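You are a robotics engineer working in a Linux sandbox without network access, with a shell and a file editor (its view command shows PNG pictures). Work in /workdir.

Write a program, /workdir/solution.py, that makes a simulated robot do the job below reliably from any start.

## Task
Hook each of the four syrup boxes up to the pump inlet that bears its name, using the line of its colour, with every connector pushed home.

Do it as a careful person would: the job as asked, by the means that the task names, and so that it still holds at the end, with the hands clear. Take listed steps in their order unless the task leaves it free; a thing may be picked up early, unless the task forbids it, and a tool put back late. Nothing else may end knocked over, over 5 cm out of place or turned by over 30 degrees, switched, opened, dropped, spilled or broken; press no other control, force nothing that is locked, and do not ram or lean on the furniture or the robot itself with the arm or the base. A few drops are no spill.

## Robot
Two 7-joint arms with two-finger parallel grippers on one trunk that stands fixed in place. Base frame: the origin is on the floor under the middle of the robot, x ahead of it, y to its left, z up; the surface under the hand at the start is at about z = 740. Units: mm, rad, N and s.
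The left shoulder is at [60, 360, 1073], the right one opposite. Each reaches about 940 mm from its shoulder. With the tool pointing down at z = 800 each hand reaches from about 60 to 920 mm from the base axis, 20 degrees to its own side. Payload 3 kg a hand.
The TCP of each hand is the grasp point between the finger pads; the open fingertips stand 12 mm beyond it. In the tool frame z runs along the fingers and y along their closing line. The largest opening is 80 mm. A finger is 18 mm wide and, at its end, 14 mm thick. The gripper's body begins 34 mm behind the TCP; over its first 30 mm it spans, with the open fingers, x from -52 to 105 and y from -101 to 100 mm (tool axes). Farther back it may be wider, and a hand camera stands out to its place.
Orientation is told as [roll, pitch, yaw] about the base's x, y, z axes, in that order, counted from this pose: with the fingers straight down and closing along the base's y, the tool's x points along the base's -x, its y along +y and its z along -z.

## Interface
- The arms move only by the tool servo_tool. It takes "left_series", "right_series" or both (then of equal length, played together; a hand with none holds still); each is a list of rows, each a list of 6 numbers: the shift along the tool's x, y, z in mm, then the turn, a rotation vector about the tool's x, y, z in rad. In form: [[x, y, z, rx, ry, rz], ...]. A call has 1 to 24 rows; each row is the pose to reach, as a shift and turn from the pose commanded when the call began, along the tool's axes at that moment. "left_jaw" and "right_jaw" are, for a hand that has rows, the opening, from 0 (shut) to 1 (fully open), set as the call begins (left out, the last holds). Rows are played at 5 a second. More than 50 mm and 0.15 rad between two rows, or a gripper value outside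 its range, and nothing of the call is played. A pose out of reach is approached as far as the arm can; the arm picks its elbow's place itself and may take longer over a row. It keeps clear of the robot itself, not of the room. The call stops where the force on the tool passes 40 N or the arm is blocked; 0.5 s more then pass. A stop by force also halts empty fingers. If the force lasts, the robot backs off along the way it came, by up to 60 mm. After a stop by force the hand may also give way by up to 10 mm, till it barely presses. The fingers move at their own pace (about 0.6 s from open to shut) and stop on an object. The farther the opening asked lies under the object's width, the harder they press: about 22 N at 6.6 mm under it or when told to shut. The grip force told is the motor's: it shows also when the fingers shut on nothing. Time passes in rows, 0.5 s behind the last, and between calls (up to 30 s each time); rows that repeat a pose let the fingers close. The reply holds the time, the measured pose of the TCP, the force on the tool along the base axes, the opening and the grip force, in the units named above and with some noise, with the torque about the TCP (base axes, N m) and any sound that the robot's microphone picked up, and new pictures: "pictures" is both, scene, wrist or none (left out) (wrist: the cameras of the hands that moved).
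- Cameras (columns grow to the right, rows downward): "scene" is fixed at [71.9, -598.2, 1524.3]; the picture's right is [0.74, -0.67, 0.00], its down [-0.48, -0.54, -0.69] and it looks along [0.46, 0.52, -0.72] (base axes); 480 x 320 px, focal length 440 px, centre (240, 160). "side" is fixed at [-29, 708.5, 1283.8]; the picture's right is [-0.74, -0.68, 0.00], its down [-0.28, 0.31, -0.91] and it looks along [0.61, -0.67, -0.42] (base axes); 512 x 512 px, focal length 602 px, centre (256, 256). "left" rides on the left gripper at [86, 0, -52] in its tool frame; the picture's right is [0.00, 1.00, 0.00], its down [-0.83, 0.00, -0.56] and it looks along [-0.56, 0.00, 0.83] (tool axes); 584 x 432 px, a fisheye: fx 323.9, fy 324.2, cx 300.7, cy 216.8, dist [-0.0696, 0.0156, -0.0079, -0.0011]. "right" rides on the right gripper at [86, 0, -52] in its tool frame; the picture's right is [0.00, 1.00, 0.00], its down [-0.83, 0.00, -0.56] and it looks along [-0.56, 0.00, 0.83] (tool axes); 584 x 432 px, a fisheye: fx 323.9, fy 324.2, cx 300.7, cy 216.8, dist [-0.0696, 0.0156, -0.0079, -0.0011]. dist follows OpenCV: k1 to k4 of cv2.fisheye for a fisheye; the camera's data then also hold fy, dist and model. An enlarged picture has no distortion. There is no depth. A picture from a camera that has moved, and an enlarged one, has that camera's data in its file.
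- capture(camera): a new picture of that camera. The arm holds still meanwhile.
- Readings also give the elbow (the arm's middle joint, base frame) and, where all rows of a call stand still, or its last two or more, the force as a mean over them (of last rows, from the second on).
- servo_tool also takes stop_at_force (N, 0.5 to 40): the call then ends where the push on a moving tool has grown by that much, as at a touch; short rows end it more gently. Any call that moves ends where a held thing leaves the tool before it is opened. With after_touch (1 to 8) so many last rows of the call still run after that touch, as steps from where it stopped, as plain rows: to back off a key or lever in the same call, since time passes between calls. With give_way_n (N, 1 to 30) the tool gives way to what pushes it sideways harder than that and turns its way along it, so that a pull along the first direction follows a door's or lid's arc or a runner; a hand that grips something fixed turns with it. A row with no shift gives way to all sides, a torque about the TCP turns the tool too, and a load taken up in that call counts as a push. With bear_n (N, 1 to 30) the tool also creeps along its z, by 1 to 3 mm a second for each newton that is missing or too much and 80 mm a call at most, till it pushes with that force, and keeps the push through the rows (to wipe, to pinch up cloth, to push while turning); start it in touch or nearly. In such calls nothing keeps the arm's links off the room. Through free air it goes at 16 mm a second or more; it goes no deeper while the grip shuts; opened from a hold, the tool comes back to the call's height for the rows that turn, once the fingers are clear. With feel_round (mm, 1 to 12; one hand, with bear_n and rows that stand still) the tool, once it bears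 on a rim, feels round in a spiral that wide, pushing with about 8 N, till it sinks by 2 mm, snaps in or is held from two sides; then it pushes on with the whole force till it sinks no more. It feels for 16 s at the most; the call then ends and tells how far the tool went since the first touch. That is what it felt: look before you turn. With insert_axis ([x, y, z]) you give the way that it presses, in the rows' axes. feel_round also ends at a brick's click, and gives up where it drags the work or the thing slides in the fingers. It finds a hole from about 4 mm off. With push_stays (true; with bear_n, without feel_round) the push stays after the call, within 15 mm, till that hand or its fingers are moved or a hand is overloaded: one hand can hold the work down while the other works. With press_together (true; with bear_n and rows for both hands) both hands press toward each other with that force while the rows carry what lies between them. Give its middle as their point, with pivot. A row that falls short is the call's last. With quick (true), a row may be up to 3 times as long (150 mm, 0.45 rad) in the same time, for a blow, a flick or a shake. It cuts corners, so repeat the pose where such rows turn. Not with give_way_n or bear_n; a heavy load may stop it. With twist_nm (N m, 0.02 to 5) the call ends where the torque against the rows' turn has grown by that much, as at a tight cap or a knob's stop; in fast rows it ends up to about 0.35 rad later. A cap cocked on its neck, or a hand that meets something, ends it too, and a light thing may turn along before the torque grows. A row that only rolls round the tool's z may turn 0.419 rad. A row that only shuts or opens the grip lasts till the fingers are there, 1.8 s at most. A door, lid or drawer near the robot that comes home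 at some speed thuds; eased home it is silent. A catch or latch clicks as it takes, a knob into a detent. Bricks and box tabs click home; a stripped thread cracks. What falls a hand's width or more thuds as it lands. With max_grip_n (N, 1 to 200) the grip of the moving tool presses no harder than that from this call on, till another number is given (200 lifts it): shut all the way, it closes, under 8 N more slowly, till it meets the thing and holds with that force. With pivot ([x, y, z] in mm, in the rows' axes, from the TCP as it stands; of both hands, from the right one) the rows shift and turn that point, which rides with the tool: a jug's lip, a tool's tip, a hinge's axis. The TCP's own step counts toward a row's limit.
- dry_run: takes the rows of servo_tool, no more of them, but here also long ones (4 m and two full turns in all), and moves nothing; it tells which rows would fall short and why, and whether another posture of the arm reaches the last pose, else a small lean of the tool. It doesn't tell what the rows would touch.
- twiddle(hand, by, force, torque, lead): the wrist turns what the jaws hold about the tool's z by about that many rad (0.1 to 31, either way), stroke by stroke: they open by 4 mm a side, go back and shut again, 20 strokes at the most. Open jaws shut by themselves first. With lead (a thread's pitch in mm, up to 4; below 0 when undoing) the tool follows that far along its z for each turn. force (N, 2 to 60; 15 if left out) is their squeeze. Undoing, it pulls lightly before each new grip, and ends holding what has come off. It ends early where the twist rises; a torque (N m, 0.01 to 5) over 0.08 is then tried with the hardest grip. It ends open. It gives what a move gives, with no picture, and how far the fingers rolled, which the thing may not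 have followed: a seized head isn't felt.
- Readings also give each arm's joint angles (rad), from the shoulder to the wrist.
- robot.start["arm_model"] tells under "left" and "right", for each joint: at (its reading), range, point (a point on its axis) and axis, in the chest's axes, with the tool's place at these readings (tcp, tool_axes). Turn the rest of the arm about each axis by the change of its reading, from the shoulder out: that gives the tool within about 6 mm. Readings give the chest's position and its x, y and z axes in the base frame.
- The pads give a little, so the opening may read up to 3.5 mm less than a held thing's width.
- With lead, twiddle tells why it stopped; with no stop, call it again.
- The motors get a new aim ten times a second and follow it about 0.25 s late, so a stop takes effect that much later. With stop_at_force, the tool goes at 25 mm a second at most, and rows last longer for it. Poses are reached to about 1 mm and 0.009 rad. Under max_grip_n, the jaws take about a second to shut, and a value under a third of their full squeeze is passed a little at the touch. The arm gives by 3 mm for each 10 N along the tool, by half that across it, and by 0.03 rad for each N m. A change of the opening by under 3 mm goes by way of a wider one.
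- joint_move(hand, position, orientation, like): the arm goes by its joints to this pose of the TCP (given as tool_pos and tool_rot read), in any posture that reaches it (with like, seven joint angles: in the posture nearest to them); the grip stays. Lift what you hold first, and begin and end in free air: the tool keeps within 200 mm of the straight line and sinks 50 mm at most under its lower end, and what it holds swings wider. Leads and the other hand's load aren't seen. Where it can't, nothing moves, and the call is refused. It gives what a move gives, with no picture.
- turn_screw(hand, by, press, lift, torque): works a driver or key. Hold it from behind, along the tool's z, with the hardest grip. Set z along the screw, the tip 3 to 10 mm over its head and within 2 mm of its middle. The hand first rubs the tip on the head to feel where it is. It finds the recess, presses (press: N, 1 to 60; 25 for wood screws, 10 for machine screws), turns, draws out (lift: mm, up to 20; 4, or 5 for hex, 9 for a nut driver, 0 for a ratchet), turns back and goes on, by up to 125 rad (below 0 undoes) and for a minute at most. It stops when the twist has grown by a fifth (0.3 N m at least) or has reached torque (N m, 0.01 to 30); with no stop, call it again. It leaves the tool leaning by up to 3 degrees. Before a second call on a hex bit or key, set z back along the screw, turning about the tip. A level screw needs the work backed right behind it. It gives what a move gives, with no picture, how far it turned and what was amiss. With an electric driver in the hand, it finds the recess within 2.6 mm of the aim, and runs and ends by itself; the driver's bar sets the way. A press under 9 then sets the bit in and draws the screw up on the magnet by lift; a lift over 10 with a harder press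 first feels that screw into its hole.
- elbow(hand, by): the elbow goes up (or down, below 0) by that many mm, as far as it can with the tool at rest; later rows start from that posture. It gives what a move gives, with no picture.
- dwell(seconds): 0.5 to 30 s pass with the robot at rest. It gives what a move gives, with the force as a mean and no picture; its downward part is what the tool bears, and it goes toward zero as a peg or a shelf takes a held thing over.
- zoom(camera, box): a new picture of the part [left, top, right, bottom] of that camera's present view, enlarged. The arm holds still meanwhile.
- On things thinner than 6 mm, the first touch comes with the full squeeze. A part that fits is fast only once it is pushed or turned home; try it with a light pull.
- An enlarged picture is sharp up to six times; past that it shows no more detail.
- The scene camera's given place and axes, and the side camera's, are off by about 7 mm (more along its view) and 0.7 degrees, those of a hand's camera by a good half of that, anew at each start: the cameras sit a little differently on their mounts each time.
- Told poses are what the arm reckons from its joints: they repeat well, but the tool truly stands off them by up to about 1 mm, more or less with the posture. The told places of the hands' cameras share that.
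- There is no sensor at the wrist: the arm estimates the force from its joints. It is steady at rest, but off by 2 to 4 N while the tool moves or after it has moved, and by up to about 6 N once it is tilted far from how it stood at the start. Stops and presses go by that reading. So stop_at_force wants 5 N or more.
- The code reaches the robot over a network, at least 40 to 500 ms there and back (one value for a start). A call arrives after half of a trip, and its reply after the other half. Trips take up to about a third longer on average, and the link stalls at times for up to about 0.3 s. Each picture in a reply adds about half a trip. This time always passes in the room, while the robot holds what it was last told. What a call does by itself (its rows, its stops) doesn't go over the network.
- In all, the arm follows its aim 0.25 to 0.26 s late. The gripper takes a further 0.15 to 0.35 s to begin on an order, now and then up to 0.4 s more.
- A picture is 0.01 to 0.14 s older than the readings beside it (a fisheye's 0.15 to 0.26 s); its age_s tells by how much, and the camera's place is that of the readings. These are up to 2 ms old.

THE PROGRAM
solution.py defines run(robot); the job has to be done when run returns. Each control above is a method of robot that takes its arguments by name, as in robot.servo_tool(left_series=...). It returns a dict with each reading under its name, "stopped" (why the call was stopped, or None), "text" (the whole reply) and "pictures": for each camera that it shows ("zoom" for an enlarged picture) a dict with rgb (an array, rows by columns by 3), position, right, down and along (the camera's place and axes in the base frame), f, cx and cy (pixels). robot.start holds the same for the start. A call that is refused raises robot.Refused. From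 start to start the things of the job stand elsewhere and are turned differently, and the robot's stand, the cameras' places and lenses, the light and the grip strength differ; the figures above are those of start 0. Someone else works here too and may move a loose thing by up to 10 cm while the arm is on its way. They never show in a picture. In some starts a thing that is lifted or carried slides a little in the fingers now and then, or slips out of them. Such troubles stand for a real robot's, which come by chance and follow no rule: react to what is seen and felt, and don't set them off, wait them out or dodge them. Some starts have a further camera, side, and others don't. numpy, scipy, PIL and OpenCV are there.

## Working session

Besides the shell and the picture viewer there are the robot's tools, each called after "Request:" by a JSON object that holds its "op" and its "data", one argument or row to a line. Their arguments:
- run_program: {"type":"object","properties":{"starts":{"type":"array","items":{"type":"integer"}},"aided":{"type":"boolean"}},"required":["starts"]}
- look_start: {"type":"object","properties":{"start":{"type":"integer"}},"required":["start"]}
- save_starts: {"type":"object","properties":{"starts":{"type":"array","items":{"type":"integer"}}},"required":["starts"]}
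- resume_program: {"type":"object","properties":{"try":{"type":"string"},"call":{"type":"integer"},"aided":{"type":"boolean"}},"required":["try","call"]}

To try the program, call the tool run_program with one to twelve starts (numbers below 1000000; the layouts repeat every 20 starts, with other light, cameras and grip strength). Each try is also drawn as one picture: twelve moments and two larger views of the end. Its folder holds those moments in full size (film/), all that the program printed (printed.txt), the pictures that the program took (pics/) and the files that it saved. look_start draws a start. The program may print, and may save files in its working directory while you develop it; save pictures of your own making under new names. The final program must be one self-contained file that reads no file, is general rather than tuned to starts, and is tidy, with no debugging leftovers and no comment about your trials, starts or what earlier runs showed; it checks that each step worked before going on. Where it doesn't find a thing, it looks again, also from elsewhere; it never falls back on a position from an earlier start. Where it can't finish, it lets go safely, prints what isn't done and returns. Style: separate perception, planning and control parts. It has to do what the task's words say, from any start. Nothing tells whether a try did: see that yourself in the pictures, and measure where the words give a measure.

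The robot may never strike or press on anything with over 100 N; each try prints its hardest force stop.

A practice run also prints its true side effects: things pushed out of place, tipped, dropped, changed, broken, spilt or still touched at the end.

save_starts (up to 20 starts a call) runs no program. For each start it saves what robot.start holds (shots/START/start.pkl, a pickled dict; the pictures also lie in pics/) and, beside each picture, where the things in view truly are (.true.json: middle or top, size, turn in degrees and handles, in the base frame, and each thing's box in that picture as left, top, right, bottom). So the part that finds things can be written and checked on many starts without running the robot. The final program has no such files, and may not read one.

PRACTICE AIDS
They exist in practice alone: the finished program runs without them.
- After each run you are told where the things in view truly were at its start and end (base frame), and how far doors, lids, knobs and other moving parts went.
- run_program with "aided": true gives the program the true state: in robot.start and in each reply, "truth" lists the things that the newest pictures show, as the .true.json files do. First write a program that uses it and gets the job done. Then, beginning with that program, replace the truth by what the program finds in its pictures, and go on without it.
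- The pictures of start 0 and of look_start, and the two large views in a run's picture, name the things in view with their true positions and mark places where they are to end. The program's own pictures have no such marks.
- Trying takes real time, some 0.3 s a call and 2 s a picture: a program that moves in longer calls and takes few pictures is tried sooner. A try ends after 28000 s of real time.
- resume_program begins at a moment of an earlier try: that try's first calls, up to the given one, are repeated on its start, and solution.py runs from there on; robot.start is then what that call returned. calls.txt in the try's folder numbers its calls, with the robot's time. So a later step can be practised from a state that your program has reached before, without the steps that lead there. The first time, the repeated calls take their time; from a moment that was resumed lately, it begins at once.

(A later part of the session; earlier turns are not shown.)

Request:
{"op": "run_program", "data": {
  "starts": [63,67,68,71,73,74,75,76,78,79,97,81],
  "aided": true
}}

```text
start 63: the program ran to its end; ended at 1019 s after 482 calls; force stops 0; side effects: none; picture: runs/021_start63/film.png
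truly, at the start (base frame, mm): orange syrup line middle [376.0, 7.0, 744.0]; orange connector middle [364.0, 302.0, 751.0], turned 2.0 degrees; orange connector middle [384.0, -288.0, 751.0], turned -178.0 degrees; red syrup line middle [412.0, 179.0, 744.0]; red connector middle [392.0, 473.0, 751.0], turned 3.0 degrees; red connector middle [427.0, -116.0, 751.0], turned -177.0 degrees; brown syrup line middle [452.0, 49.0, 744.0]; brown connector middle [463.0, 344.0, 751.0], turned -3.0 degrees; brown connector middle [437.0, -246.0, 751.0], turned 178.0 degrees; green syrup line middle [514.0, -4.0, 744.0]; green connector middle [512.0, 291.0, 751.0], turned 0.0 degrees; green connector middle [511.0, -299.0, 751.0], turned 180.0 degrees; orange syrup box middle [680.0, -116.0, 835.0], turned -91.0 degrees; tea syrup box middle [659.0, -292.0, 835.0], turned -97.0 degrees; lime syrup box middle [680.0, 295.0, 835.0], turned -99.0 degrees; cola syrup box middle [699.0, 460.0, 835.0], turned -84.0 degrees
truly, at the end (base frame, mm): orange syrup line middle [472.0, 27.0, 765.0]; orange connector middle [620.0, 173.0, 790.0], turned -90.0 degrees; orange connector middle [580.0, -115.0, 790.0], turned -91.0 degrees; red syrup line middle [501.0, 227.0, 770.0]; red connector middle [600.0, 448.0, 789.0], turned -83.0 degrees; red connector middle [619.0, 113.0, 790.0], turned -89.0 degrees; brown syrup line middle [484.0, -58.0, 762.0]; brown connector middle [620.0, 53.0, 790.0], turned -91.0 degrees; brown connector middle [560.0, -279.0, 790.0], turned -98.0 degrees; green syrup line middle [470.0, 153.0, 757.0]; green connector middle [581.0, 311.0, 789.0], turned -99.0 degrees; green connector middle [620.0, -7.0, 790.0], turned -90.0 degrees; tea syrup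 box middle [659.0, -292.0, 835.0], turned -97.0 degrees; lime syrup box middle [680.0, 295.0, 835.0], turned -99.0 degrees; cola syrup box middle [699.0, 460.0, 835.0], turned -84.0 degrees; orange syrup box middle [680.0, -116.0, 835.0], turned -91.0 degrees

start 67: the program ran to its end; ended at 1052 s after 489 calls; force stops 0; side effects: none; picture: runs/021_start67/film.png
truly, at the start (base frame, mm): orange syrup line middle [358.0, 10.0, 744.0]; orange connector middle [332.0, 304.0, 751.0], turned 5.0 degrees; orange connector middle [380.0, -284.0, 751.0], turned -175.0 degrees; red syrup line middle [420.0, 93.0, 744.0]; red connector middle [407.0, 388.0, 751.0], turned 2.0 degrees; red connector middle [429.0, -202.0, 751.0], turned -178.0 degrees; brown syrup line middle [461.0, 113.0, 744.0]; brown connector middle [448.0, 409.0, 751.0], turned 4.0 degrees; brown connector middle [460.0, -182.0, 751.0], turned -180.0 degrees; green syrup line middle [506.0, -6.0, 744.0]; green connector middle [545.0, 286.0, 751.0], turned -8.0 degrees; green connector middle [463.0, -298.0, 751.0], turned 172.0 degrees; lime syrup box middle [680.0, 299.0, 835.0], turned -95.0 degrees; orange syrup box middle [668.0, -118.0, 835.0], turned -94.0 degrees; cola syrup box middle [702.0, 451.0, 835.0], turned -90.0 degrees; tea syrup box middle [695.0, -273.0, 835.0], turned -98.0 degrees
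truly, at the end (base frame, mm): orange syrup line middle [465.0, 30.0, 764.0]; orange connector middle [619.0, 173.0, 790.0], turned -90.0 degrees; orange connector middle [568.0, -112.0, 790.0], turned -94.0 degrees; red syrup line middle [488.0, 255.0, 760.0]; red connector middle [602.0, 451.0, 790.0], turned -90.0 degrees; red connector middle [619.0, 113.0, 790.0], turned -90.0 degrees; brown syrup line middle [513.0, -36.0, 765.0]; brown connector middle [620.0, 53.0, 790.0], turned -91.0 degrees; brown connector middle [595.0, -259.0, 790.0], turned -99.0 degrees; green syrup line middle [511.0, 86.0, 769.0]; green connector middle [580.0, 307.0, 790.0], turned 86.0 degrees; green connector middle [620.0, -7.0, 790.0], turned -90.0 degrees; lime syrup box middle [680.0, 299.0, 835.0], turned -95.0 degrees; cola syrup box middle [702.0, 451.0, 835.0], turned -90.0 degrees; tea syrup box middle [695.0, -273.0, 835.0], turned -98.0 degrees; orange syrup box middle [669.0, -118.0, 835.0], turned -94.0 degrees

start 68: the program ran to its end; ended at 1206 s after 515 calls; force stops 0; side effects: none; picture: runs/021_start68/film.png
truly, at the start (base frame, mm): orange syrup line middle [463.0, -157.0, 746.0]; orange connector middle [425.0, 129.0, 751.0], turned 21.0 degrees; orange connector middle [451.0, -450.0, 751.0], turned 177.0 degrees; red syrup line middle [390.0, -68.0, 744.0]; red connector middle [403.0, 226.0, 751.0], turned -3.0 degrees; red connector middle [372.0, -363.0, 751.0], turned 177.0 degrees; brown syrup line middle [485.0, 24.0, 746.0]; brown connector middle [456.0, 314.0, 751.0], turned 15.0 degrees; brown connector middle [532.0, -265.0, 751.0], turned -163.0 degrees; green syrup line middle [578.0, -71.0, 744.0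]; green connector middle [560.0, 224.0, 751.0], turned 3.0 degrees; green connector middle [593.0, -365.0, 751.0], turned -177.0 degrees; lime syrup box middle [679.0, 186.0, 835.0], turned -90.0 degrees; orange syrup box middle [679.0, -234.0, 835.0], turned -92.0 degrees; cola syrup box middle [715.0, 355.0, 835.0], turned -89.0 degrees; tea syrup box middle [719.0, -379.0, 835.0], turned -87.0 degrees
truly, at the end (base frame, mm): orange syrup line middle [475.0, -108.0, 762.0]; orange connector middle [619.0, 73.0, 790.0], turned -90.0 degrees; orange connector middle [578.0, -231.0, 790.0], turned -91.0 degrees; red syrup line middle [486.0, 177.0, 762.0]; red connector middle [615.0, 352.0, 790.0], turned -88.0 degrees; red connector middle [620.0, 13.0, 790.0], turned -90.0 degrees; brown syrup line middle [494.0, -192.0, 761.0]; brown connector middle [620.0, -47.0, 790.0], turned -90.0 degrees; brown connector middle [619.0, -384.0, 790.0], turned -88.0 degrees; green syrup line middle [464.0, 41.0, 758.0]; green connector middle [579.0, 185.0, 790.0], turned -90.0 degrees; green connector middle [620.0, -107.0, 790.0], turned -90.0 degrees; cola syrup box middle [715.0, 355.0, 835.0], turned -89.0 degrees; tea syrup box middle [719.0, -379.0, 835.0], turned -87.0 degrees; orange syrup box middle [679.0, -234.0, 835.0], turned -92.0 degrees; lime syrup box middle [679.0, 186.0, 835.0], turned -90.0 degrees
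Trying again: the left hand fell short.

start 71: the program ran to its end; ended at 965 s after 471 calls; force stops 0; side effects: none; picture: runs/021_start71/film.png
truly, at the start (base frame, mm): orange syrup line middle [324.0, -9.0, 744.0]; orange connector middle [316.0, 285.0, 751.0], turned 1.0 degrees; orange connector middle [327.0, -305.0, 751.0], turned -179.0 degrees; red syrup line middle [423.0, 128.0, 744.0]; red connector middle [444.0, 422.0, 751.0], turned -5.0 degrees; red connector middle [398.0, -166.0, 751.0], turned 175.0 degrees; brown syrup line middle [473.0, 123.0, 744.0]; brown connector middle [502.0, 417.0, 751.0], turned -6.0 degrees; brown connector middle [440.0, -170.0, 751.0], turned 174.0 degrees; green syrup line middle [502.0, -45.0, 744.0]; green connector middle [527.0, 249.0, 751.0], turned -5.0 degrees; green connector middle [473.0, -339.0, 751.0], turned 175.0 degrees; orange syrup box middle [670.0, -192.0, 835.0], turned -90.0 degrees; tea syrup box middle [660.0, -331.0, 835.0], turned -93.0 degrees; cola syrup box middle [653.0, 395.0, 835.0], turned -82.0 degrees; lime syrup box middle [670.0, 258.0, 835.0], turned -90.0 degrees
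truly, at the end (base frame, mm): orange syrup line middle [433.0, -33.0, 764.0]; orange connector middle [570.0, 123.0, 790.0], turned -90.0 degrees; orange connector middle [570.0, -192.0, 790.0], turned -90.0 degrees; red syrup line middle [442.0, 179.0, 763.0]; red connector middle [554.0, 381.0, 790.0], turned -82.0 degrees; red connector middle [570.0, 63.0, 790.0], turned -89.0 degrees; brown syrup line middle [452.0, -118.0, 763.0]; brown connector middle [570.0, 3.0, 790.0], turned -91.0 degrees; brown connector middle [560.0, -326.0, 790.0], turned -94.0 degrees; green syrup line middle [439.0, 81.0, 758.0]; green connector middle [570.0, 258.0, 790.0], turned -90.0 degrees; green connector middle [570.0, -57.0, 790.0], turned -90.0 degrees; cola syrup box middle [653.0, 395.0, 835.0], turned -82.0 degrees; tea syrup box middle [660.0, -331.0, 835.0], turned -93.0 degrees; lime syrup box middle [670.0, 258.0, 835.0], turned -90.0 degrees; orange syrup box middle [670.0, -192.0, 835.0], turned -90.0 degrees
Trying again: the left hand fell short.

start 73: the program ran to its end; ended at 965 s after 472 calls; force stops 0; side effects: none; picture: runs/021_start73/film.png
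truly, at the start (base frame, mm): orange syrup line middle [372.0, -70.0, 744.0]; orange connector middle [350.0, 224.0, 751.0], turned 4.0 degrees; orange connector middle [390.0, -365.0, 751.0], turned -176.0 degrees; red syrup line middle [294.0, -29.0, 744.0]; red connector middle [285.0, 265.0, 751.0], turned 1.0 degrees; red connector middle [299.0, -324.0, 751.0], turned -179.0 degrees; brown syrup line middle [402.0, -63.0, 746.0]; brown connector middle [387.0, 231.0, 751.0], turned 4.0 degrees; brown connector middle [455.0, -348.0, 751.0], turned -152.0 degrees; green syrup line middle [384.0, 118.0, 747.0]; green connector middle [346.0, 407.0, 751.0], turned 12.0 degrees; green connector middle [462.0, -163.0, 751.0], turned -161.0 degrees; lime syrup box middle [599.0, 236.0, 835.0], turned -90.0 degrees; cola syrup box middle [618.0, 386.0, 835.0], turned -89.0 degrees; orange syrup box middle [603.0, -178.0, 835.0], turned -95.0 degrees; tea syrup box middle [614.0, -323.0, 835.0], turned -84.0 degrees
truly, at the end (base frame, mm): orange syrup line middle [371.0, -16.0, 761.0]; orange connector middle [520.0, 123.0, 790.0], turned -90.0 degrees; orange connector middle [503.0, -169.0, 790.0], turned -95.0 degrees; red syrup line middle [404.0, 180.0, 769.0]; red connector middle [517.0, 384.0, 789.0], turned -89.0 degrees; red connector middle [520.0, 63.0, 790.0], turned -90.0 degrees; brown syrup line middle [404.0, -131.0, 762.0]; brown connector middle [520.0, 3.0, 790.0], turned -90.0 degrees; brown connector middle [514.0, -333.0, 790.0], turned -84.0 degrees; green syrup line middle [374.0, 95.0, 757.0]; green connector middle [499.0, 237.0, 790.0], turned -90.0 degrees; green connector middle [520.0, -57.0, 790.0], turned -90.0 degrees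; cola syrup box middle [618.0, 386.0, 835.0], turned -89.0 degrees; tea syrup box middle [614.0, -323.0, 835.0], turned -84.0 degrees; lime syrup box middle [599.0, 236.0, 835.0], turned -90.0 degrees; orange syrup box middle [603.0, -178.0, 835.0], turned -95.0 degrees

start 74: the program ran to its end; ended at 937 s after 453 calls; force stops 0; side effects: none; picture: runs/021_start74/film.png
truly, at the start (base frame, mm): orange syrup line middle [328.0, -70.0, 744.0]; orange connector middle [296.0, 223.0, 751.0], turned 6.0 degrees; orange connector middle [356.0, -364.0, 751.0], turned -174.0 degrees; red syrup line middle [353.0, 171.0, 744.0]; red connector middle [318.0, 464.0, 751.0], turned 6.0 degrees; red connector middle [384.0, -123.0, 751.0], turned -174.0 degrees; brown syrup line middle [508.0, -35.0, 744.0]; brown connector middle [427.0, 239.0, 751.0], turned 26.0 degrees; brown connector middle [505.0, -324.0, 751.0], turned -174.0 degrees; green syrup line middle [474.0, 117.0, 746.0]; green connector middle [451.0, 407.0, 751.0], turned 2.0 degrees; green connector middle [467.0, -176.0, 751.0], turned -175.0 degrees; orange syrup box middle [620.0, -171.0, 835.0], turned -94.0 degrees; lime syrup box middle [650.0, 240.0, 835.0], turned -87.0 degrees; tea syrup box middle [669.0, -323.0, 835.0], turned -93.0 degrees; cola syrup box middle [609.0, 433.0, 835.0], turned -68.0 degrees
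truly, at the end (base frame, mm): orange syrup line middle [413.0, -34.0, 763.0]; orange connector middle [570.0, 123.0, 790.0], turned -90.0 degrees; orange connector middle [520.0, -165.0, 790.0], turned -95.0 degrees; red syrup line middle [435.0, 166.0, 766.0]; red connector middle [517.0, 395.0, 790.0], turned -67.0 degrees; red connector middle [569.0, 63.0, 789.0], turned -90.0 degrees; brown syrup line middle [455.0, -113.0, 762.0]; brown connector middle [570.0, 4.0, 790.0], turned -91.0 degrees; brown connector middle [569.0, -318.0, 790.0], turned -93.0 degrees; green syrup line middle [425.0, 96.0, 758.0]; green connector middle [550.0, 235.0, 790.0], turned -87.0 degrees; green connector middle [570.0, -57.0, 790.0], turned -90.0 degrees; cola syrup box middle [609.0, 433.0, 835.0], turned -68.0 degrees; tea syrup box middle [669.0, -323.0, 835.0], turned -93.0 degrees; lime syrup box middle [650.0, 241.0, 835.0], turned -87.0 degrees; orange syrup box middle [620.0, -171.0, 835.0], turned -94.0 degrees

start 75: the program ran to its end; ended at 1042 s after 469 calls; force stops 0; side effects: none; picture: runs/021_start75/film.png
truly, at the start (base frame, mm): orange syrup line middle [442.0, 26.0, 745.0]; orange connector middle [373.0, 309.0, 751.0], turned 28.0 degrees; orange connector middle [478.0, -266.0, 751.0], turned -173.0 degrees; red syrup line middle [456.0, 158.0, 746.0]; red connector middle [421.0, 448.0, 751.0], turned 7.0 degrees; red connector middle [525.0, -127.0, 751.0], turned -166.0 degrees; brown syrup line middle [537.0, 54.0, 744.0]; brown connector middle [526.0, 349.0, 751.0], turned 2.0 degrees; brown connector middle [543.0, -241.0, 751.0], turned -178.0 degrees; green syrup line middle [597.0, 196.0, 744.0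]; green connector middle [613.0, 491.0, 751.0], turned -3.0 degrees; green connector middle [577.0, -98.0, 751.0], turned 177.0 degrees; orange syrup box middle [737.0, -140.0, 835.0], turned -83.0 degrees; tea syrup box middle [757.0, -303.0, 835.0], turned -99.0 degrees; lime syrup box middle [749.0, 305.0, 835.0], turned -81.0 degrees; cola syrup box middle [758.0, 471.0, 835.0], turned -80.0 degrees
truly, at the end (base frame, mm): orange syrup line middle [521.0, 9.0, 762.0]; orange connector middle [670.0, 173.0, 790.0], turned -90.0 degrees; orange connector middle [638.0, -152.0, 790.0], turned -83.0 degrees; red syrup line middle [532.0, 271.0, 762.0]; red connector middle [659.0, 454.0, 790.0], turned -80.0 degrees; red connector middle [669.0, 113.0, 789.0], turned -90.0 degrees; brown syrup line middle [532.0, -103.0, 761.0]; brown connector middle [670.0, 53.0, 790.0], turned -90.0 degrees; brown connector middle [658.0, -287.0, 790.0], turned -99.0 degrees; green syrup line middle [523.0, 147.0, 758.0]; green connector middle [650.0, 289.0, 790.0], turned -81.0 degrees; green connector middle [670.0, -7.0, 790.0], turned -91.0 degrees; lime syrup box middle [749.0, 305.0, 835.0], turned -81.0 degrees; tea syrup box middle [757.0, -303.0, 835.0], turned -99.0 degrees; cola syrup box middle [758.0, 471.0, 835.0], turned -80.0 degrees

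start 76: the program ran to its end; ended at 1219 s after 496 calls; force stops 0; side effects: none; picture: runs/021_start76/film.png
truly, at the start (base frame, mm): orange syrup line middle [382.0, -174.0, 746.0]; orange connector middle [394.0, 115.0, 751.0], turned 6.0 degrees; orange connector middle [380.0, -464.0, 751.0], turned 179.0 degrees; red syrup line middle [413.0, -87.0, 747.0]; red connector middle [413.0, 205.0, 751.0], turned 6.0 degrees; red connector middle [423.0, -381.0, 751.0], turned 165.0 degrees; brown syrup line middle [545.0, 51.0, 744.0]; brown connector middle [536.0, 346.0, 751.0], turned 1.0 degrees; brown connector middle [549.0, -244.0, 751.0], turned -179.0 degrees; green syrup line middle [487.0, -36.0, 744.0]; green connector middle [462.0, 258.0, 751.0], turned 4.0 degrees; green connector middle [508.0, -331.0, 751.0], turned -175.0 degrees; lime syrup box middle [664.0, 143.0, 835.0], turned -79.0 degrees; cola syrup box middle [720.0, 298.0, 835.0], turned -90.0 degrees; tea syrup box middle [698.0, -419.0, 835.0], turned -81.0 degrees; orange syrup box middle [701.0, -268.0, 835.0], turned -86.0 degrees
truly, at the end (base frame, mm): orange syrup line middle [479.0, -147.0, 763.0]; orange connector middle [620.0, 23.0, 790.0], turned -90.0 degrees; orange connector middle [601.0, -275.0, 790.0], turned -86.0 degrees; red syrup line middle [501.0, 96.0, 769.0]; red connector middle [620.0, 298.0, 790.0], turned -90.0 degrees; red connector middle [620.0, -37.0, 790.0], turned 175.0 degrees; brown syrup line middle [507.0, -223.0, 769.0]; brown connector middle [620.0, -97.0, 790.0], turned -90.0 degrees; brown connector middle [599.0, -435.0, 790.0], turned 99.0 degrees; green syrup line middle [454.0, -37.0, 756.0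]; green connector middle [565.0, 123.0, 790.0], turned -79.0 degrees; green connector middle [620.0, -157.0, 790.0], turned -90.0 degrees; tea syrup box middle [698.0, -419.0, 835.0], turned -81.0 degrees; orange syrup box middle [701.0, -268.0, 835.0], turned -86.0 degrees; cola syrup box middle [720.0, 298.0, 835.0], turned -90.0 degrees; lime syrup box middle [664.0, 143.0, 835.0], turned -79.0 degrees

start 78: the program ran to its end; ended at 906 s after 399 calls; force stops 0; side effects: none; picture: runs/021_start78/film.png
truly, at the start (base frame, mm): orange syrup line middle [354.0, 15.0, 744.0]; orange connector middle [373.0, 309.0, 751.0], turned -4.0 degrees; orange connector middle [330.0, -279.0, 751.0], turned 176.0 degrees; red syrup line middle [421.0, -111.0, 744.0]; red connector middle [421.0, 184.0, 751.0], turned 0.0 degrees; red connector middle [418.0, -406.0, 751.0], turned 180.0 degrees; brown syrup line middle [466.0, 31.0, 744.0]; brown connector middle [467.0, 326.0, 751.0], turned -1.0 degrees; brown connector middle [461.0, -264.0, 751.0], turned 179.0 degrees; green syrup line middle [507.0, -116.0, 744.0]; green connector middle [513.0, 179.0, 751.0], turned -2.0 degrees; green connector middle [497.0, -411.0, 751.0], turned 178.0 degrees; orange syrup box middle [690.0, -271.0, 835.0], turned -102.0 degrees; lime syrup box middle [671.0, 136.0, 835.0], turned -98.0 degrees; tea syrup box middle [695.0, -427.0, 835.0], turned -91.0 degrees; cola syrup box middle [697.0, 312.0, 835.0], turned -79.0 degrees
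truly, at the end (base frame, mm): orange syrup line middle [472.0, -121.0, 762.0]; orange connector middle [620.0, 23.0, 790.0], turned -89.0 degrees; orange connector middle [592.0, -251.0, 789.0], turned -102.0 degrees; red syrup line middle [503.0, 68.0, 773.0]; red connector middle [599.0, 293.0, 790.0], turned -78.0 degrees; red connector middle [620.0, -37.0, 790.0], turned -90.0 degrees; brown syrup line middle [498.0, -213.0, 765.0]; brown connector middle [620.0, -97.0, 790.0], turned -91.0 degrees; brown connector middle [595.0, -425.0, 790.0], turned -91.0 degrees; green syrup line middle [468.0, -24.0, 757.0]; green connector middle [571.0, 150.0, 790.0], turned -98.0 degrees; green connector middle [620.0, -157.0, 790.0], turned -90.0 degrees; tea syrup box middle [695.0, -427.0, 835.0], turned -91.0 degrees; cola syrup box middle [697.0, 312.0, 835.0], turned -79.0 degrees; orange syrup box middle [690.0, -271.0, 835.0], turned -102.0 degrees; lime syrup box middle [671.0, 136.0, 835.0], turned -98.0 degrees

start 79: the program ran to its end; ended at 1018 s after 427 calls; force stops 0; side effects: none; picture: runs/021_start79/film.png
truly, at the start (base frame, mm): orange syrup line middle [295.0, -174.0, 744.0]; orange connector middle [276.0, 120.0, 751.0], turned 3.0 degrees; orange connector middle [310.0, -469.0, 751.0], turned -177.0 degrees; red syrup line middle [347.0, -73.0, 744.0]; red connector middle [335.0, 222.0, 751.0], turned 2.0 degrees; red connector middle [356.0, -368.0, 751.0], turned -178.0 degrees; brown syrup line middle [453.0, 27.0, 744.0]; brown connector middle [465.0, 322.0, 751.0], turned -3.0 degrees; brown connector middle [436.0, -268.0, 751.0], turned 177.0 degrees; green syrup line middle [530.0, -15.0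, 744.0]; green connector middle [537.0, 280.0, 751.0], turned -2.0 degrees; green connector middle [518.0, -310.0, 751.0], turned 178.0 degrees; lime syrup box middle [644.0, 155.0, 835.0], turned -83.0 degrees; cola syrup box middle [654.0, 301.0, 835.0], turned -85.0 degrees; orange syrup box middle [639.0, -267.0, 835.0], turned -94.0 degrees; tea syrup box middle [662.0, -413.0, 835.0], turned -93.0 degrees
truly, at the end (base frame, mm): orange syrup line middle [412.0, -111.0, 763.0]; orange connector middle [570.0, 23.0, 790.0], turned -90.0 degrees; orange connector middle [539.0, -260.0, 790.0], turned -94.0 degrees; red syrup line middle [429.0, 116.0, 762.0]; red connector middle [554.0, 293.0, 790.0], turned -87.0 degrees; red connector middle [569.0, -37.0, 790.0], turned -89.0 degrees; brown syrup line middle [428.0, -247.0, 761.0]; brown connector middle [570.0, -97.0, 790.0], turned -90.0 degrees; brown connector middle [562.0, -408.0, 790.0], turned -93.0 degrees; green syrup line middle [420.0, -9.0, 758.0]; green connector middle [544.0, 142.0, 790.0], turned -83.0 degrees; green connector middle [570.0, -157.0, 790.0], turned -90.0 degrees; tea syrup box middle [662.0, -413.0, 835.0], turned -93.0 degrees; cola syrup box middle [654.0, 301.0, 835.0], turned -85.0 degrees; orange syrup box middle [639.0, -267.0, 835.0], turned -94.0 degrees; lime syrup box middle [644.0, 155.0, 835.0], turned -83.0 degrees

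start 97: the program ran to its end; ended at 1518 s after 669 calls; force stops 0; side effects: none; picture: runs/021_start97/film.png
truly, at the start (base frame, mm): orange syrup line middle [268.0, 108.0, 744.0]; orange connector middle [253.0, 402.0, 751.0], turned 3.0 degrees; orange connector middle [280.0, -187.0, 751.0], turned -177.0 degrees; red syrup line middle [338.0, -19.0, 744.0]; red connector middle [330.0, 276.0, 751.0], turned 1.0 degrees; red connector middle [342.0, -314.0, 751.0], turned -179.0 degrees; brown syrup line middle [376.0, 62.0, 744.0]; brown connector middle [366.0, 357.0, 751.0], turned 2.0 degrees; brown connector middle [383.0, -233.0, 751.0], turned -178.0 degrees; green syrup line middle [485.0, 143.0, 744.0]; green connector middle [482.0, 435.0, 751.0], turned -9.0 degrees; green connector middle [487.0, -151.0, 751.0], turned 180.0 degrees; orange syrup box middle [604.0, -126.0, 835.0], turned -89.0 degrees; lime syrup box middle [583.0, 293.0, 837.0], turned -102.0 degrees; tea syrup box middle [555.0, -275.0, 835.0], turned -91.0 degrees; cola syrup box middle [610.0, 475.0, 835.0], turned -76.0 degrees
truly, at the end (base frame, mm): orange syrup line middle [389.0, 26.0, 767.0]; orange connector middle [520.0, 173.0, 790.0], turned -90.0 degrees; orange connector middle [504.0, -127.0, 790.0], turned -89.0 degrees; red syrup line middle [406.0, 228.0, 769.0]; red connector middle [514.0, 451.0, 790.0], turned -76.0 degrees; red connector middle [520.0, 113.0, 790.0], turned -90.0 degrees; brown syrup line middle [388.0, -52.0, 764.0]; brown connector middle [520.0, 53.0, 790.0], turned -90.0 degrees; brown connector middle [455.0, -273.0, 790.0], turned -92.0 degrees; green syrup line middle [376.0, 168.0, 759.0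]; green connector middle [484.0, 309.0, 790.0], turned -99.0 degrees; green connector middle [520.0, -7.0, 790.0], turned -90.0 degrees; tea syrup box middle [556.0, -275.0, 835.0], turned -91.0 degrees; lime syrup box middle [584.0, 291.0, 835.0], turned -100.0 degrees; cola syrup box middle [611.0, 475.0, 835.0], turned -76.0 degrees; orange syrup box middle [604.0, -126.0, 835.0], turned -89.0 degrees
Trying again: the connector didn't click home.
Trying again: the left hand was held up on its way.

start 81: the program ran to its end; ended at 1739 s after 685 calls; force stops 0; side effects: none; picture: runs/021_start81/film.png
truly, at the start (base frame, mm): orange syrup line middle [262.0, 91.0, 744.0]; orange connector middle [241.0, 386.0, 751.0], turned 4.0 degrees; orange connector middle [279.0, -203.0, 751.0], turned -176.0 degrees; red syrup line middle [335.0, 8.0, 744.0]; red connector middle [333.0, 303.0, 751.0], turned 0.0 degrees; red connector middle [332.0, -287.0, 751.0], turned 180.0 degrees; brown syrup line middle [474.0, -43.0, 744.0]; brown connector middle [481.0, 253.0, 751.0], turned -4.0 degrees; brown connector middle [477.0, -338.0, 751.0], turned -178.0 degrees; green syrup line middle [456.0, 192.0, 744.0]; green connector middle [468.0, 487.0, 751.0], turned -3.0 degrees; green connector middle [439.0, -103.0, 751.0], turned 177.0 degrees; orange syrup box middle [585.0, -126.0, 835.0], turned -100.0 degrees; tea syrup box middle [607.0, -301.0, 835.0], turned -114.0 degrees; lime syrup box middle [610.0, 291.0, 835.0], turned -94.0 degrees; cola syrup box middle [600.0, 437.0, 835.0], turned -91.0 degrees
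truly, at the end (base frame, mm): orange syrup line middle [362.0, 48.0, 761.0]; orange connector middle [520.0, 173.0, 790.0], turned -90.0 degrees; orange connector middle [486.0, -109.0, 790.0], turned -100.0 degrees; red syrup line middle [391.0, 242.0, 763.0]; red connector middle [500.0, 439.0, 790.0], turned -91.0 degrees; red connector middle [519.0, 113.0, 790.0], turned -90.0 degrees; brown syrup line middle [397.0, -54.0, 762.0]; brown connector middle [519.0, 54.0, 790.0], turned -92.0 degrees; brown connector middle [516.0, -260.0, 790.0], turned -114.0 degrees; green syrup line middle [380.0, 153.0, 760.0]; green connector middle [510.0, 298.0, 789.0], turned -94.0 degrees; green connector middle [520.0, -7.0, 790.0], turned -90.0 degrees; cola syrup box middle [600.0, 437.0, 835.0], turned -91.0 degrees; tea syrup box middle [607.0, -301.0, 835.0], turned -114.0 degrees; lime syrup box middle [610.0, 291.0, 835.0], turned -94.0 degrees; orange syrup box middle [585.0, -126.0, 835.0], turned -100.0 degrees
Trying again: the connector didn't click home.
Trying again: the connector didn't click home.
Trying again: the left hand fell short.
```

```bash
cd /workdir; ls; ls dev; cat dev/build.sh; wc -l dev/p*.py solution.py; ls runs | tail -15
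```

```text
dev
pics
runs
shots
solution.py
start0
view
build.sh
cal009.pkl
e1.py
e2.py
e3.py
e4.py
e5.py
e6.py
e7.py
e8.py
e9.py
ed.py
ins.py
joints.py
kin.py
lib0.py
mk_e10.py
mkhover.py
mont.py
p1_base.py
p2_view.py
p3_rings.py
p4_lines.py
p5_plan.py
p6_control.py
poses.pkl
pumpx.pkl
scenes.pkl
scenes.py
scenes019.pkl
short.sh
t1.py
t10.py
t11.py
t12.py
t13.py
t14.py
t15.py
t16.py
t17.py
t18.py
t19.py
t2.py
t20.py
t21.py
t22.py
t23.py
t24.py
t25.py
t26.py
t27.py
t28.py
t29.py
t3.py
t30.py
t31.py
t32.py
t33.py
t34.py
t35.py
t36.py
t37.py
t38.py
t39.py
t4.py
t40.py
t41.py
t42.py
t43.py
t44.py
t45.py
t46.py
t47.py
t48.py
t49.py
t5.py
t50.py
t51.py
t52.py
t6.py
t7.py
t8.py
t9.py
t_common.py
tr.sh
util.py
x17.py
x_dev.py
zoomsheet.py
#!/bin/sh
# build.sh [final]
cd /workdir/dev
if [ "$1" = final ]; then cat p[0-9]*.py > ../solution.py; else cat p[0-9]*.py x_dev.py > ../solution.py; fi
python3 -c "import ast;ast.parse(open('../solution.py').read())"
   135 dev/p1_base.py
   100 dev/p2_view.py
   212 dev/p3_rings.py
   227 dev/p4_lines.py
   533 dev/p5_plan.py
   575 dev/p6_control.py
  1860 solution.py
  3642 total
020_start70
020_start72
020_start77
021_start63
021_start67
021_start68
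021_start71
021_start73
021_start74
021_start75
021_start76
021_start78
021_start79
021_start81
021_start97
```

```bash
cd /workdir; cat dev/p1_base.py dev/p2_view.py
```

```text
"""Hooks four syrup boxes up to the pump inlets of their colour with the lines that lie on the table."""
from collections import Counter, namedtuple
from contextlib import suppress
from dataclasses import dataclass, replace
from functools import cache, cached_property
from itertools import product

import cv2
import numpy as np
from scipy.ndimage import binary_fill_holes
from scipy.optimize import least_squares
from scipy.sparse.csgraph import dijkstra
from scipy.spatial.distance import cdist
from scipy.spatial.transform import Rotation

# ======================================================================================
# Shapes and frames (mm)
# ======================================================================================

SYRUPS = {"green": "lime", "brown": "tea", "red": "cola", "orange": "orange"}
COLOURS = tuple(SYRUPS)
Port = namedtuple("Port", "kind colour")
PORTS = [Port(kind, colour) for kind in ("pump", "box") for colour in COLOURS]
HANDS = ("left", "right")
SIDE = {"left": 1.0, "right": -1.0}
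UP = np.array([0.0, 0.0, 1.0])

TABLE_Z = 740.0
PORT_Z = TABLE_Z + 50.0
RING_OUTER, RING_INNER = 20.0, 9.0
BOX_WIDTH, BOX_DEPTH, BOX_HEIGHT = 110.0, 170.0, 190.0
PUMP_WIDTH, PUMP_DEPTH, PUMP_HEIGHT = 250.0, 120.0, 132.0
TABLE_BEFORE_PUMP, TABLE_BESIDE_PUMP = 335.0, 585.0

# A connector's frame has its origin in the middle of the body and its x along the spigot.
BODY_HALF = np.array([15.8, 11.0, 11.0])
BODY_CORE, BODY_ROUNDING = np.array([10.5, 5.55, 6.2]), 5.3
SPIGOT_END, SPIGOT_RADIUS = 30.0, 4.5
SPIGOT_LENGTH = SPIGOT_END - BODY_HALF[0]
COLLAR_END, COLLAR_RADIUS = -28.0, 5.75
TUBE_RADIUS, LINE_LENGTH = 3.5, 590.0

TOOL_DOWN = np.diag([-1.0, 1.0, -1.0])
CAMERA_IN_TOOL = np.array([86.0, 0.0, -52.0])
SHOULDERS = {hand: np.array([60.0, 360.0 * SIDE[hand], 1073.0]) for hand in HANDS}
UPPER_ARM, FOREARM, FOREARM_KINK, WRIST_OFFSET, WRIST_LENGTH = 326.6, 392.8, 0.21, 88.0, 207.0


def unit(v):
    return v / np.linalg.norm(v, axis=-1, keepdims=True)


def turn(vector):
    return Rotation.from_rotvec(vector).as_matrix()


def turn_of(matrix):
    return Rotation.from_matrix(matrix).as_rotvec()


def heading(yaw):
    yaw = np.asarray(yaw, float)
    return np.stack([np.cos(yaw), np.sin(yaw), np.zeros_like(yaw)], -1)


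def wrap(angle):
    return (angle + np.pi) % (2 * np.pi) - np.pi


@dataclass
class Pose:
    p: np.ndarray
    R: np.ndarray

    def __matmul__(self, other):
        return Pose(self.p + self.R @ other.p, self.R @ other.R)

    def inverse(self):
        return Pose(-self.R.T @ self.p, self.R.T)

    def to_world(self, points):
        return np.asarray(points, float) @ self.R.T + self.p

    def to_local(self, points):
        return (np.asarray(points, float) - self.p) @ self.R

    def shifted(self, by):
        return Pose(self.p + by, self.R)

    def along(self, distance):
        return self.shifted(distance * self.R[:, 0])

    def towards(self, other, share):
        return Pose(self.p + share * (other.p - self.p), self.R @ turn(share * turn_of(self.R.T @ other.R)))

    @property
    def yaw(self):
        return float(np.arctan2(self.R[1, 0], self.R[0, 0]))

    @property
    def pitch(self):
        return float(np.arcsin(np.clip(self.R[2, 0], -1.0, 1.0)))


def level_pose(p, yaw):
    return Pose(np.array(p, float), turn(yaw * UP))


def tilted_pose(p, yaw, pitch, roll=0.0):
    return Pose(np.array(p, float), turn(yaw * UP) @ turn([0.0, -pitch, 0.0]) @ turn([roll, 0.0, 0.0]))


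def at_height(pose, z):
    return pose.shifted((z - pose.p[2]) * UP)


def apart(one, other):
    """The distance between two poses as seen from above."""
    return float(np.linalg.norm((one.p - other.p)[:2]))


def tool_axes(yaw, lean):
    """Fingers down, then leaned so that they point `lean` ahead along the heading `yaw`."""
    return turn(yaw * UP) @ turn([0.0, -lean, 0.0]) @ TOOL_DOWN


def grid_of(*axes):
    return np.stack(np.meshgrid(*axes, indexing="ij"), -1)


def seat(port_pose, roll=0.0):
    """The pose of a connector that is home in a port."""
    return port_pose @ tilted_pose([-BODY_HALF[0], 0.0, 0.0], 0.0, 0.0, roll)


# ======================================================================================
# Perception
# ======================================================================================

class View:
    """A picture of a hand camera, with the camera's mounting error taken out."""

    def __init__(self, picture, tool, mount=np.zeros(6), white=None, opening=80.0):
        self.picture, self.tool, self.white, self.opening = picture, tool, white, opening
        self.rgb = np.asarray(picture["rgb"], np.float32)
        self.focal = np.array([picture["f"], picture.get("fy", picture["f"])], float)
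        self.centre = np.array([picture["cx"], picture["cy"]], float) - 0.5
        self.dist = np.asarray(picture["dist"], float) if picture.get("model") == "fisheye" else None
        told = np.array([picture["right"], picture["down"], picture["along"]], float).T
        u, _, vt = np.linalg.svd(told)
        self.told = Pose(np.asarray(picture["position"], float), u @ vt)
        self.camera = self.mounted(mount)

    def mounted(self, mount):
        return Pose(self.told.p + self.tool.R @ mount[:3], turn(self.tool.R @ mount[3:]) @ self.told.R)

    @cached_property
    def smoothed(self):
        return cv2.GaussianBlur(self.rgb, (0, 0), 1.2)

    def project(self, points):
        local = self.camera.to_local(points)
        if self.dist is None:
            return self.centre + self.focal * local[..., :2] / np.maximum(local[..., 2:], 1e-3)
        off_axis = np.hypot(local[..., 0], local[..., 1]) + 1e-9
        angle = np.minimum(np.arctan2(off_axis, local[..., 2]), 1.45)
        bent = angle * np.polyval(np.r_[self.dist[::-1], 1.0], angle * angle)
        return self.centre + self.focal * local[..., :2] * (bent / off_axis)[..., None]

    def shows(self, pixels, border=2):
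        height, width = self.rgb.shape[:2]
        u, v = pixels[..., 0], pixels[..., 1]
        inside = (u >= border) & (u < width - border) & (v >= border) & (v < height - border)
        if self.dist is not None:
            inside &= np.linalg.norm((pixels - self.centre) / self.focal, axis=-1) < 0.95
        return inside

    def sample(self, pixels, image=None):
        image = self.rgb if image is None else image
        flat = np.asarray(pixels, np.float32).reshape(-1, 2)
        count = len(flat)
        flat = np.pad(flat, ((0, -count % 1024), (0, 0))).reshape(-1, 1024, 2)
        values = cv2.remap(image, flat, None, cv2.INTER_LINEAR, borderMode=cv2.BORDER_REPLICATE)
        return values.reshape((-1,) + image.shape[2:])[:count].reshape(pixels.shape[:-1] + image.shape[2:])

    def mm_per_pixel(self, point):
        return float(np.linalg.norm(point - self.camera.p) / self.focal[0])

    def at_height(self, points, z):
        """The points at height z on the lines of sight through the given points."""
        rays = points - self.camera.p
        return self.camera.p + rays * ((z - self.camera.p[2]) / rays[..., 2])[..., None]

    def past_hand(self, points):
        """False for the points that the camera's own hand hides."""
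        eye = self.tool.to_local(self.camera.p)
        ray = self.tool.to_local(points) - eye
        ahead = np.maximum(-ray[..., 0], 1e-6)
        z = eye[2] + ray[..., 2] * (eye[0] - 10.0) / ahead
        y = np.abs(eye[1] + ray[..., 1] * eye[0] / ahead) - self.opening / 2
        return (z > 14.0) | ((z > -28.0) & ((y < -6.0) | (y > 28.0 - 0.5 * z)))


def log_colour(rgb):
    return np.log(np.asarray(rgb, np.float32) + 6.0)


def chroma(rgb, white):
    """Colours without their brightness, taken against the colour of the table."""
    tint = log_colour(rgb) - log_colour(white)
    return tint - tint.mean(-1, keepdims=True)


def hue_purity_depth(rgb, white):
    """Hue in degrees, purity and depth of colours, taken against the colour of the table."""
    tint = log_colour(rgb) - log_colour(white)
    depth = -tint.min(-1)
    hue = np.degrees(np.arctan2(tint[..., 1] - tint[..., 2], tint[..., 0] - tint[..., 1]))
    return hue, np.ptp(tint, axis=-1) / np.maximum(depth, 0.15), depth


def step_along(profiles, offsets):
    """Place and height of the steepest rise of each profile."""
    slope = np.diff(profiles, axis=1)
    middles = (offsets[1:] + offsets[:-1]) / 2
    width = max(2, len(middles) // 6)
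    summed = cv2.GaussianBlur(slope.astype(np.float32), (0, 1), width / 2, borderType=cv2.BORDER_CONSTANT)
    place = np.argmax(summed, axis=1).astype(float)
    index = np.arange(len(middles))
    for _ in range(3):
        weight = np.maximum(slope, 0) * np.clip(1.5 * width + 1 - np.abs(index - place[:, None]), 0, 1)
        place = (weight @ index + 1e-6 * place) / (weight.sum(1) + 1e-6)
    return np.interp(place, index, middles), weight.sum(1)
```

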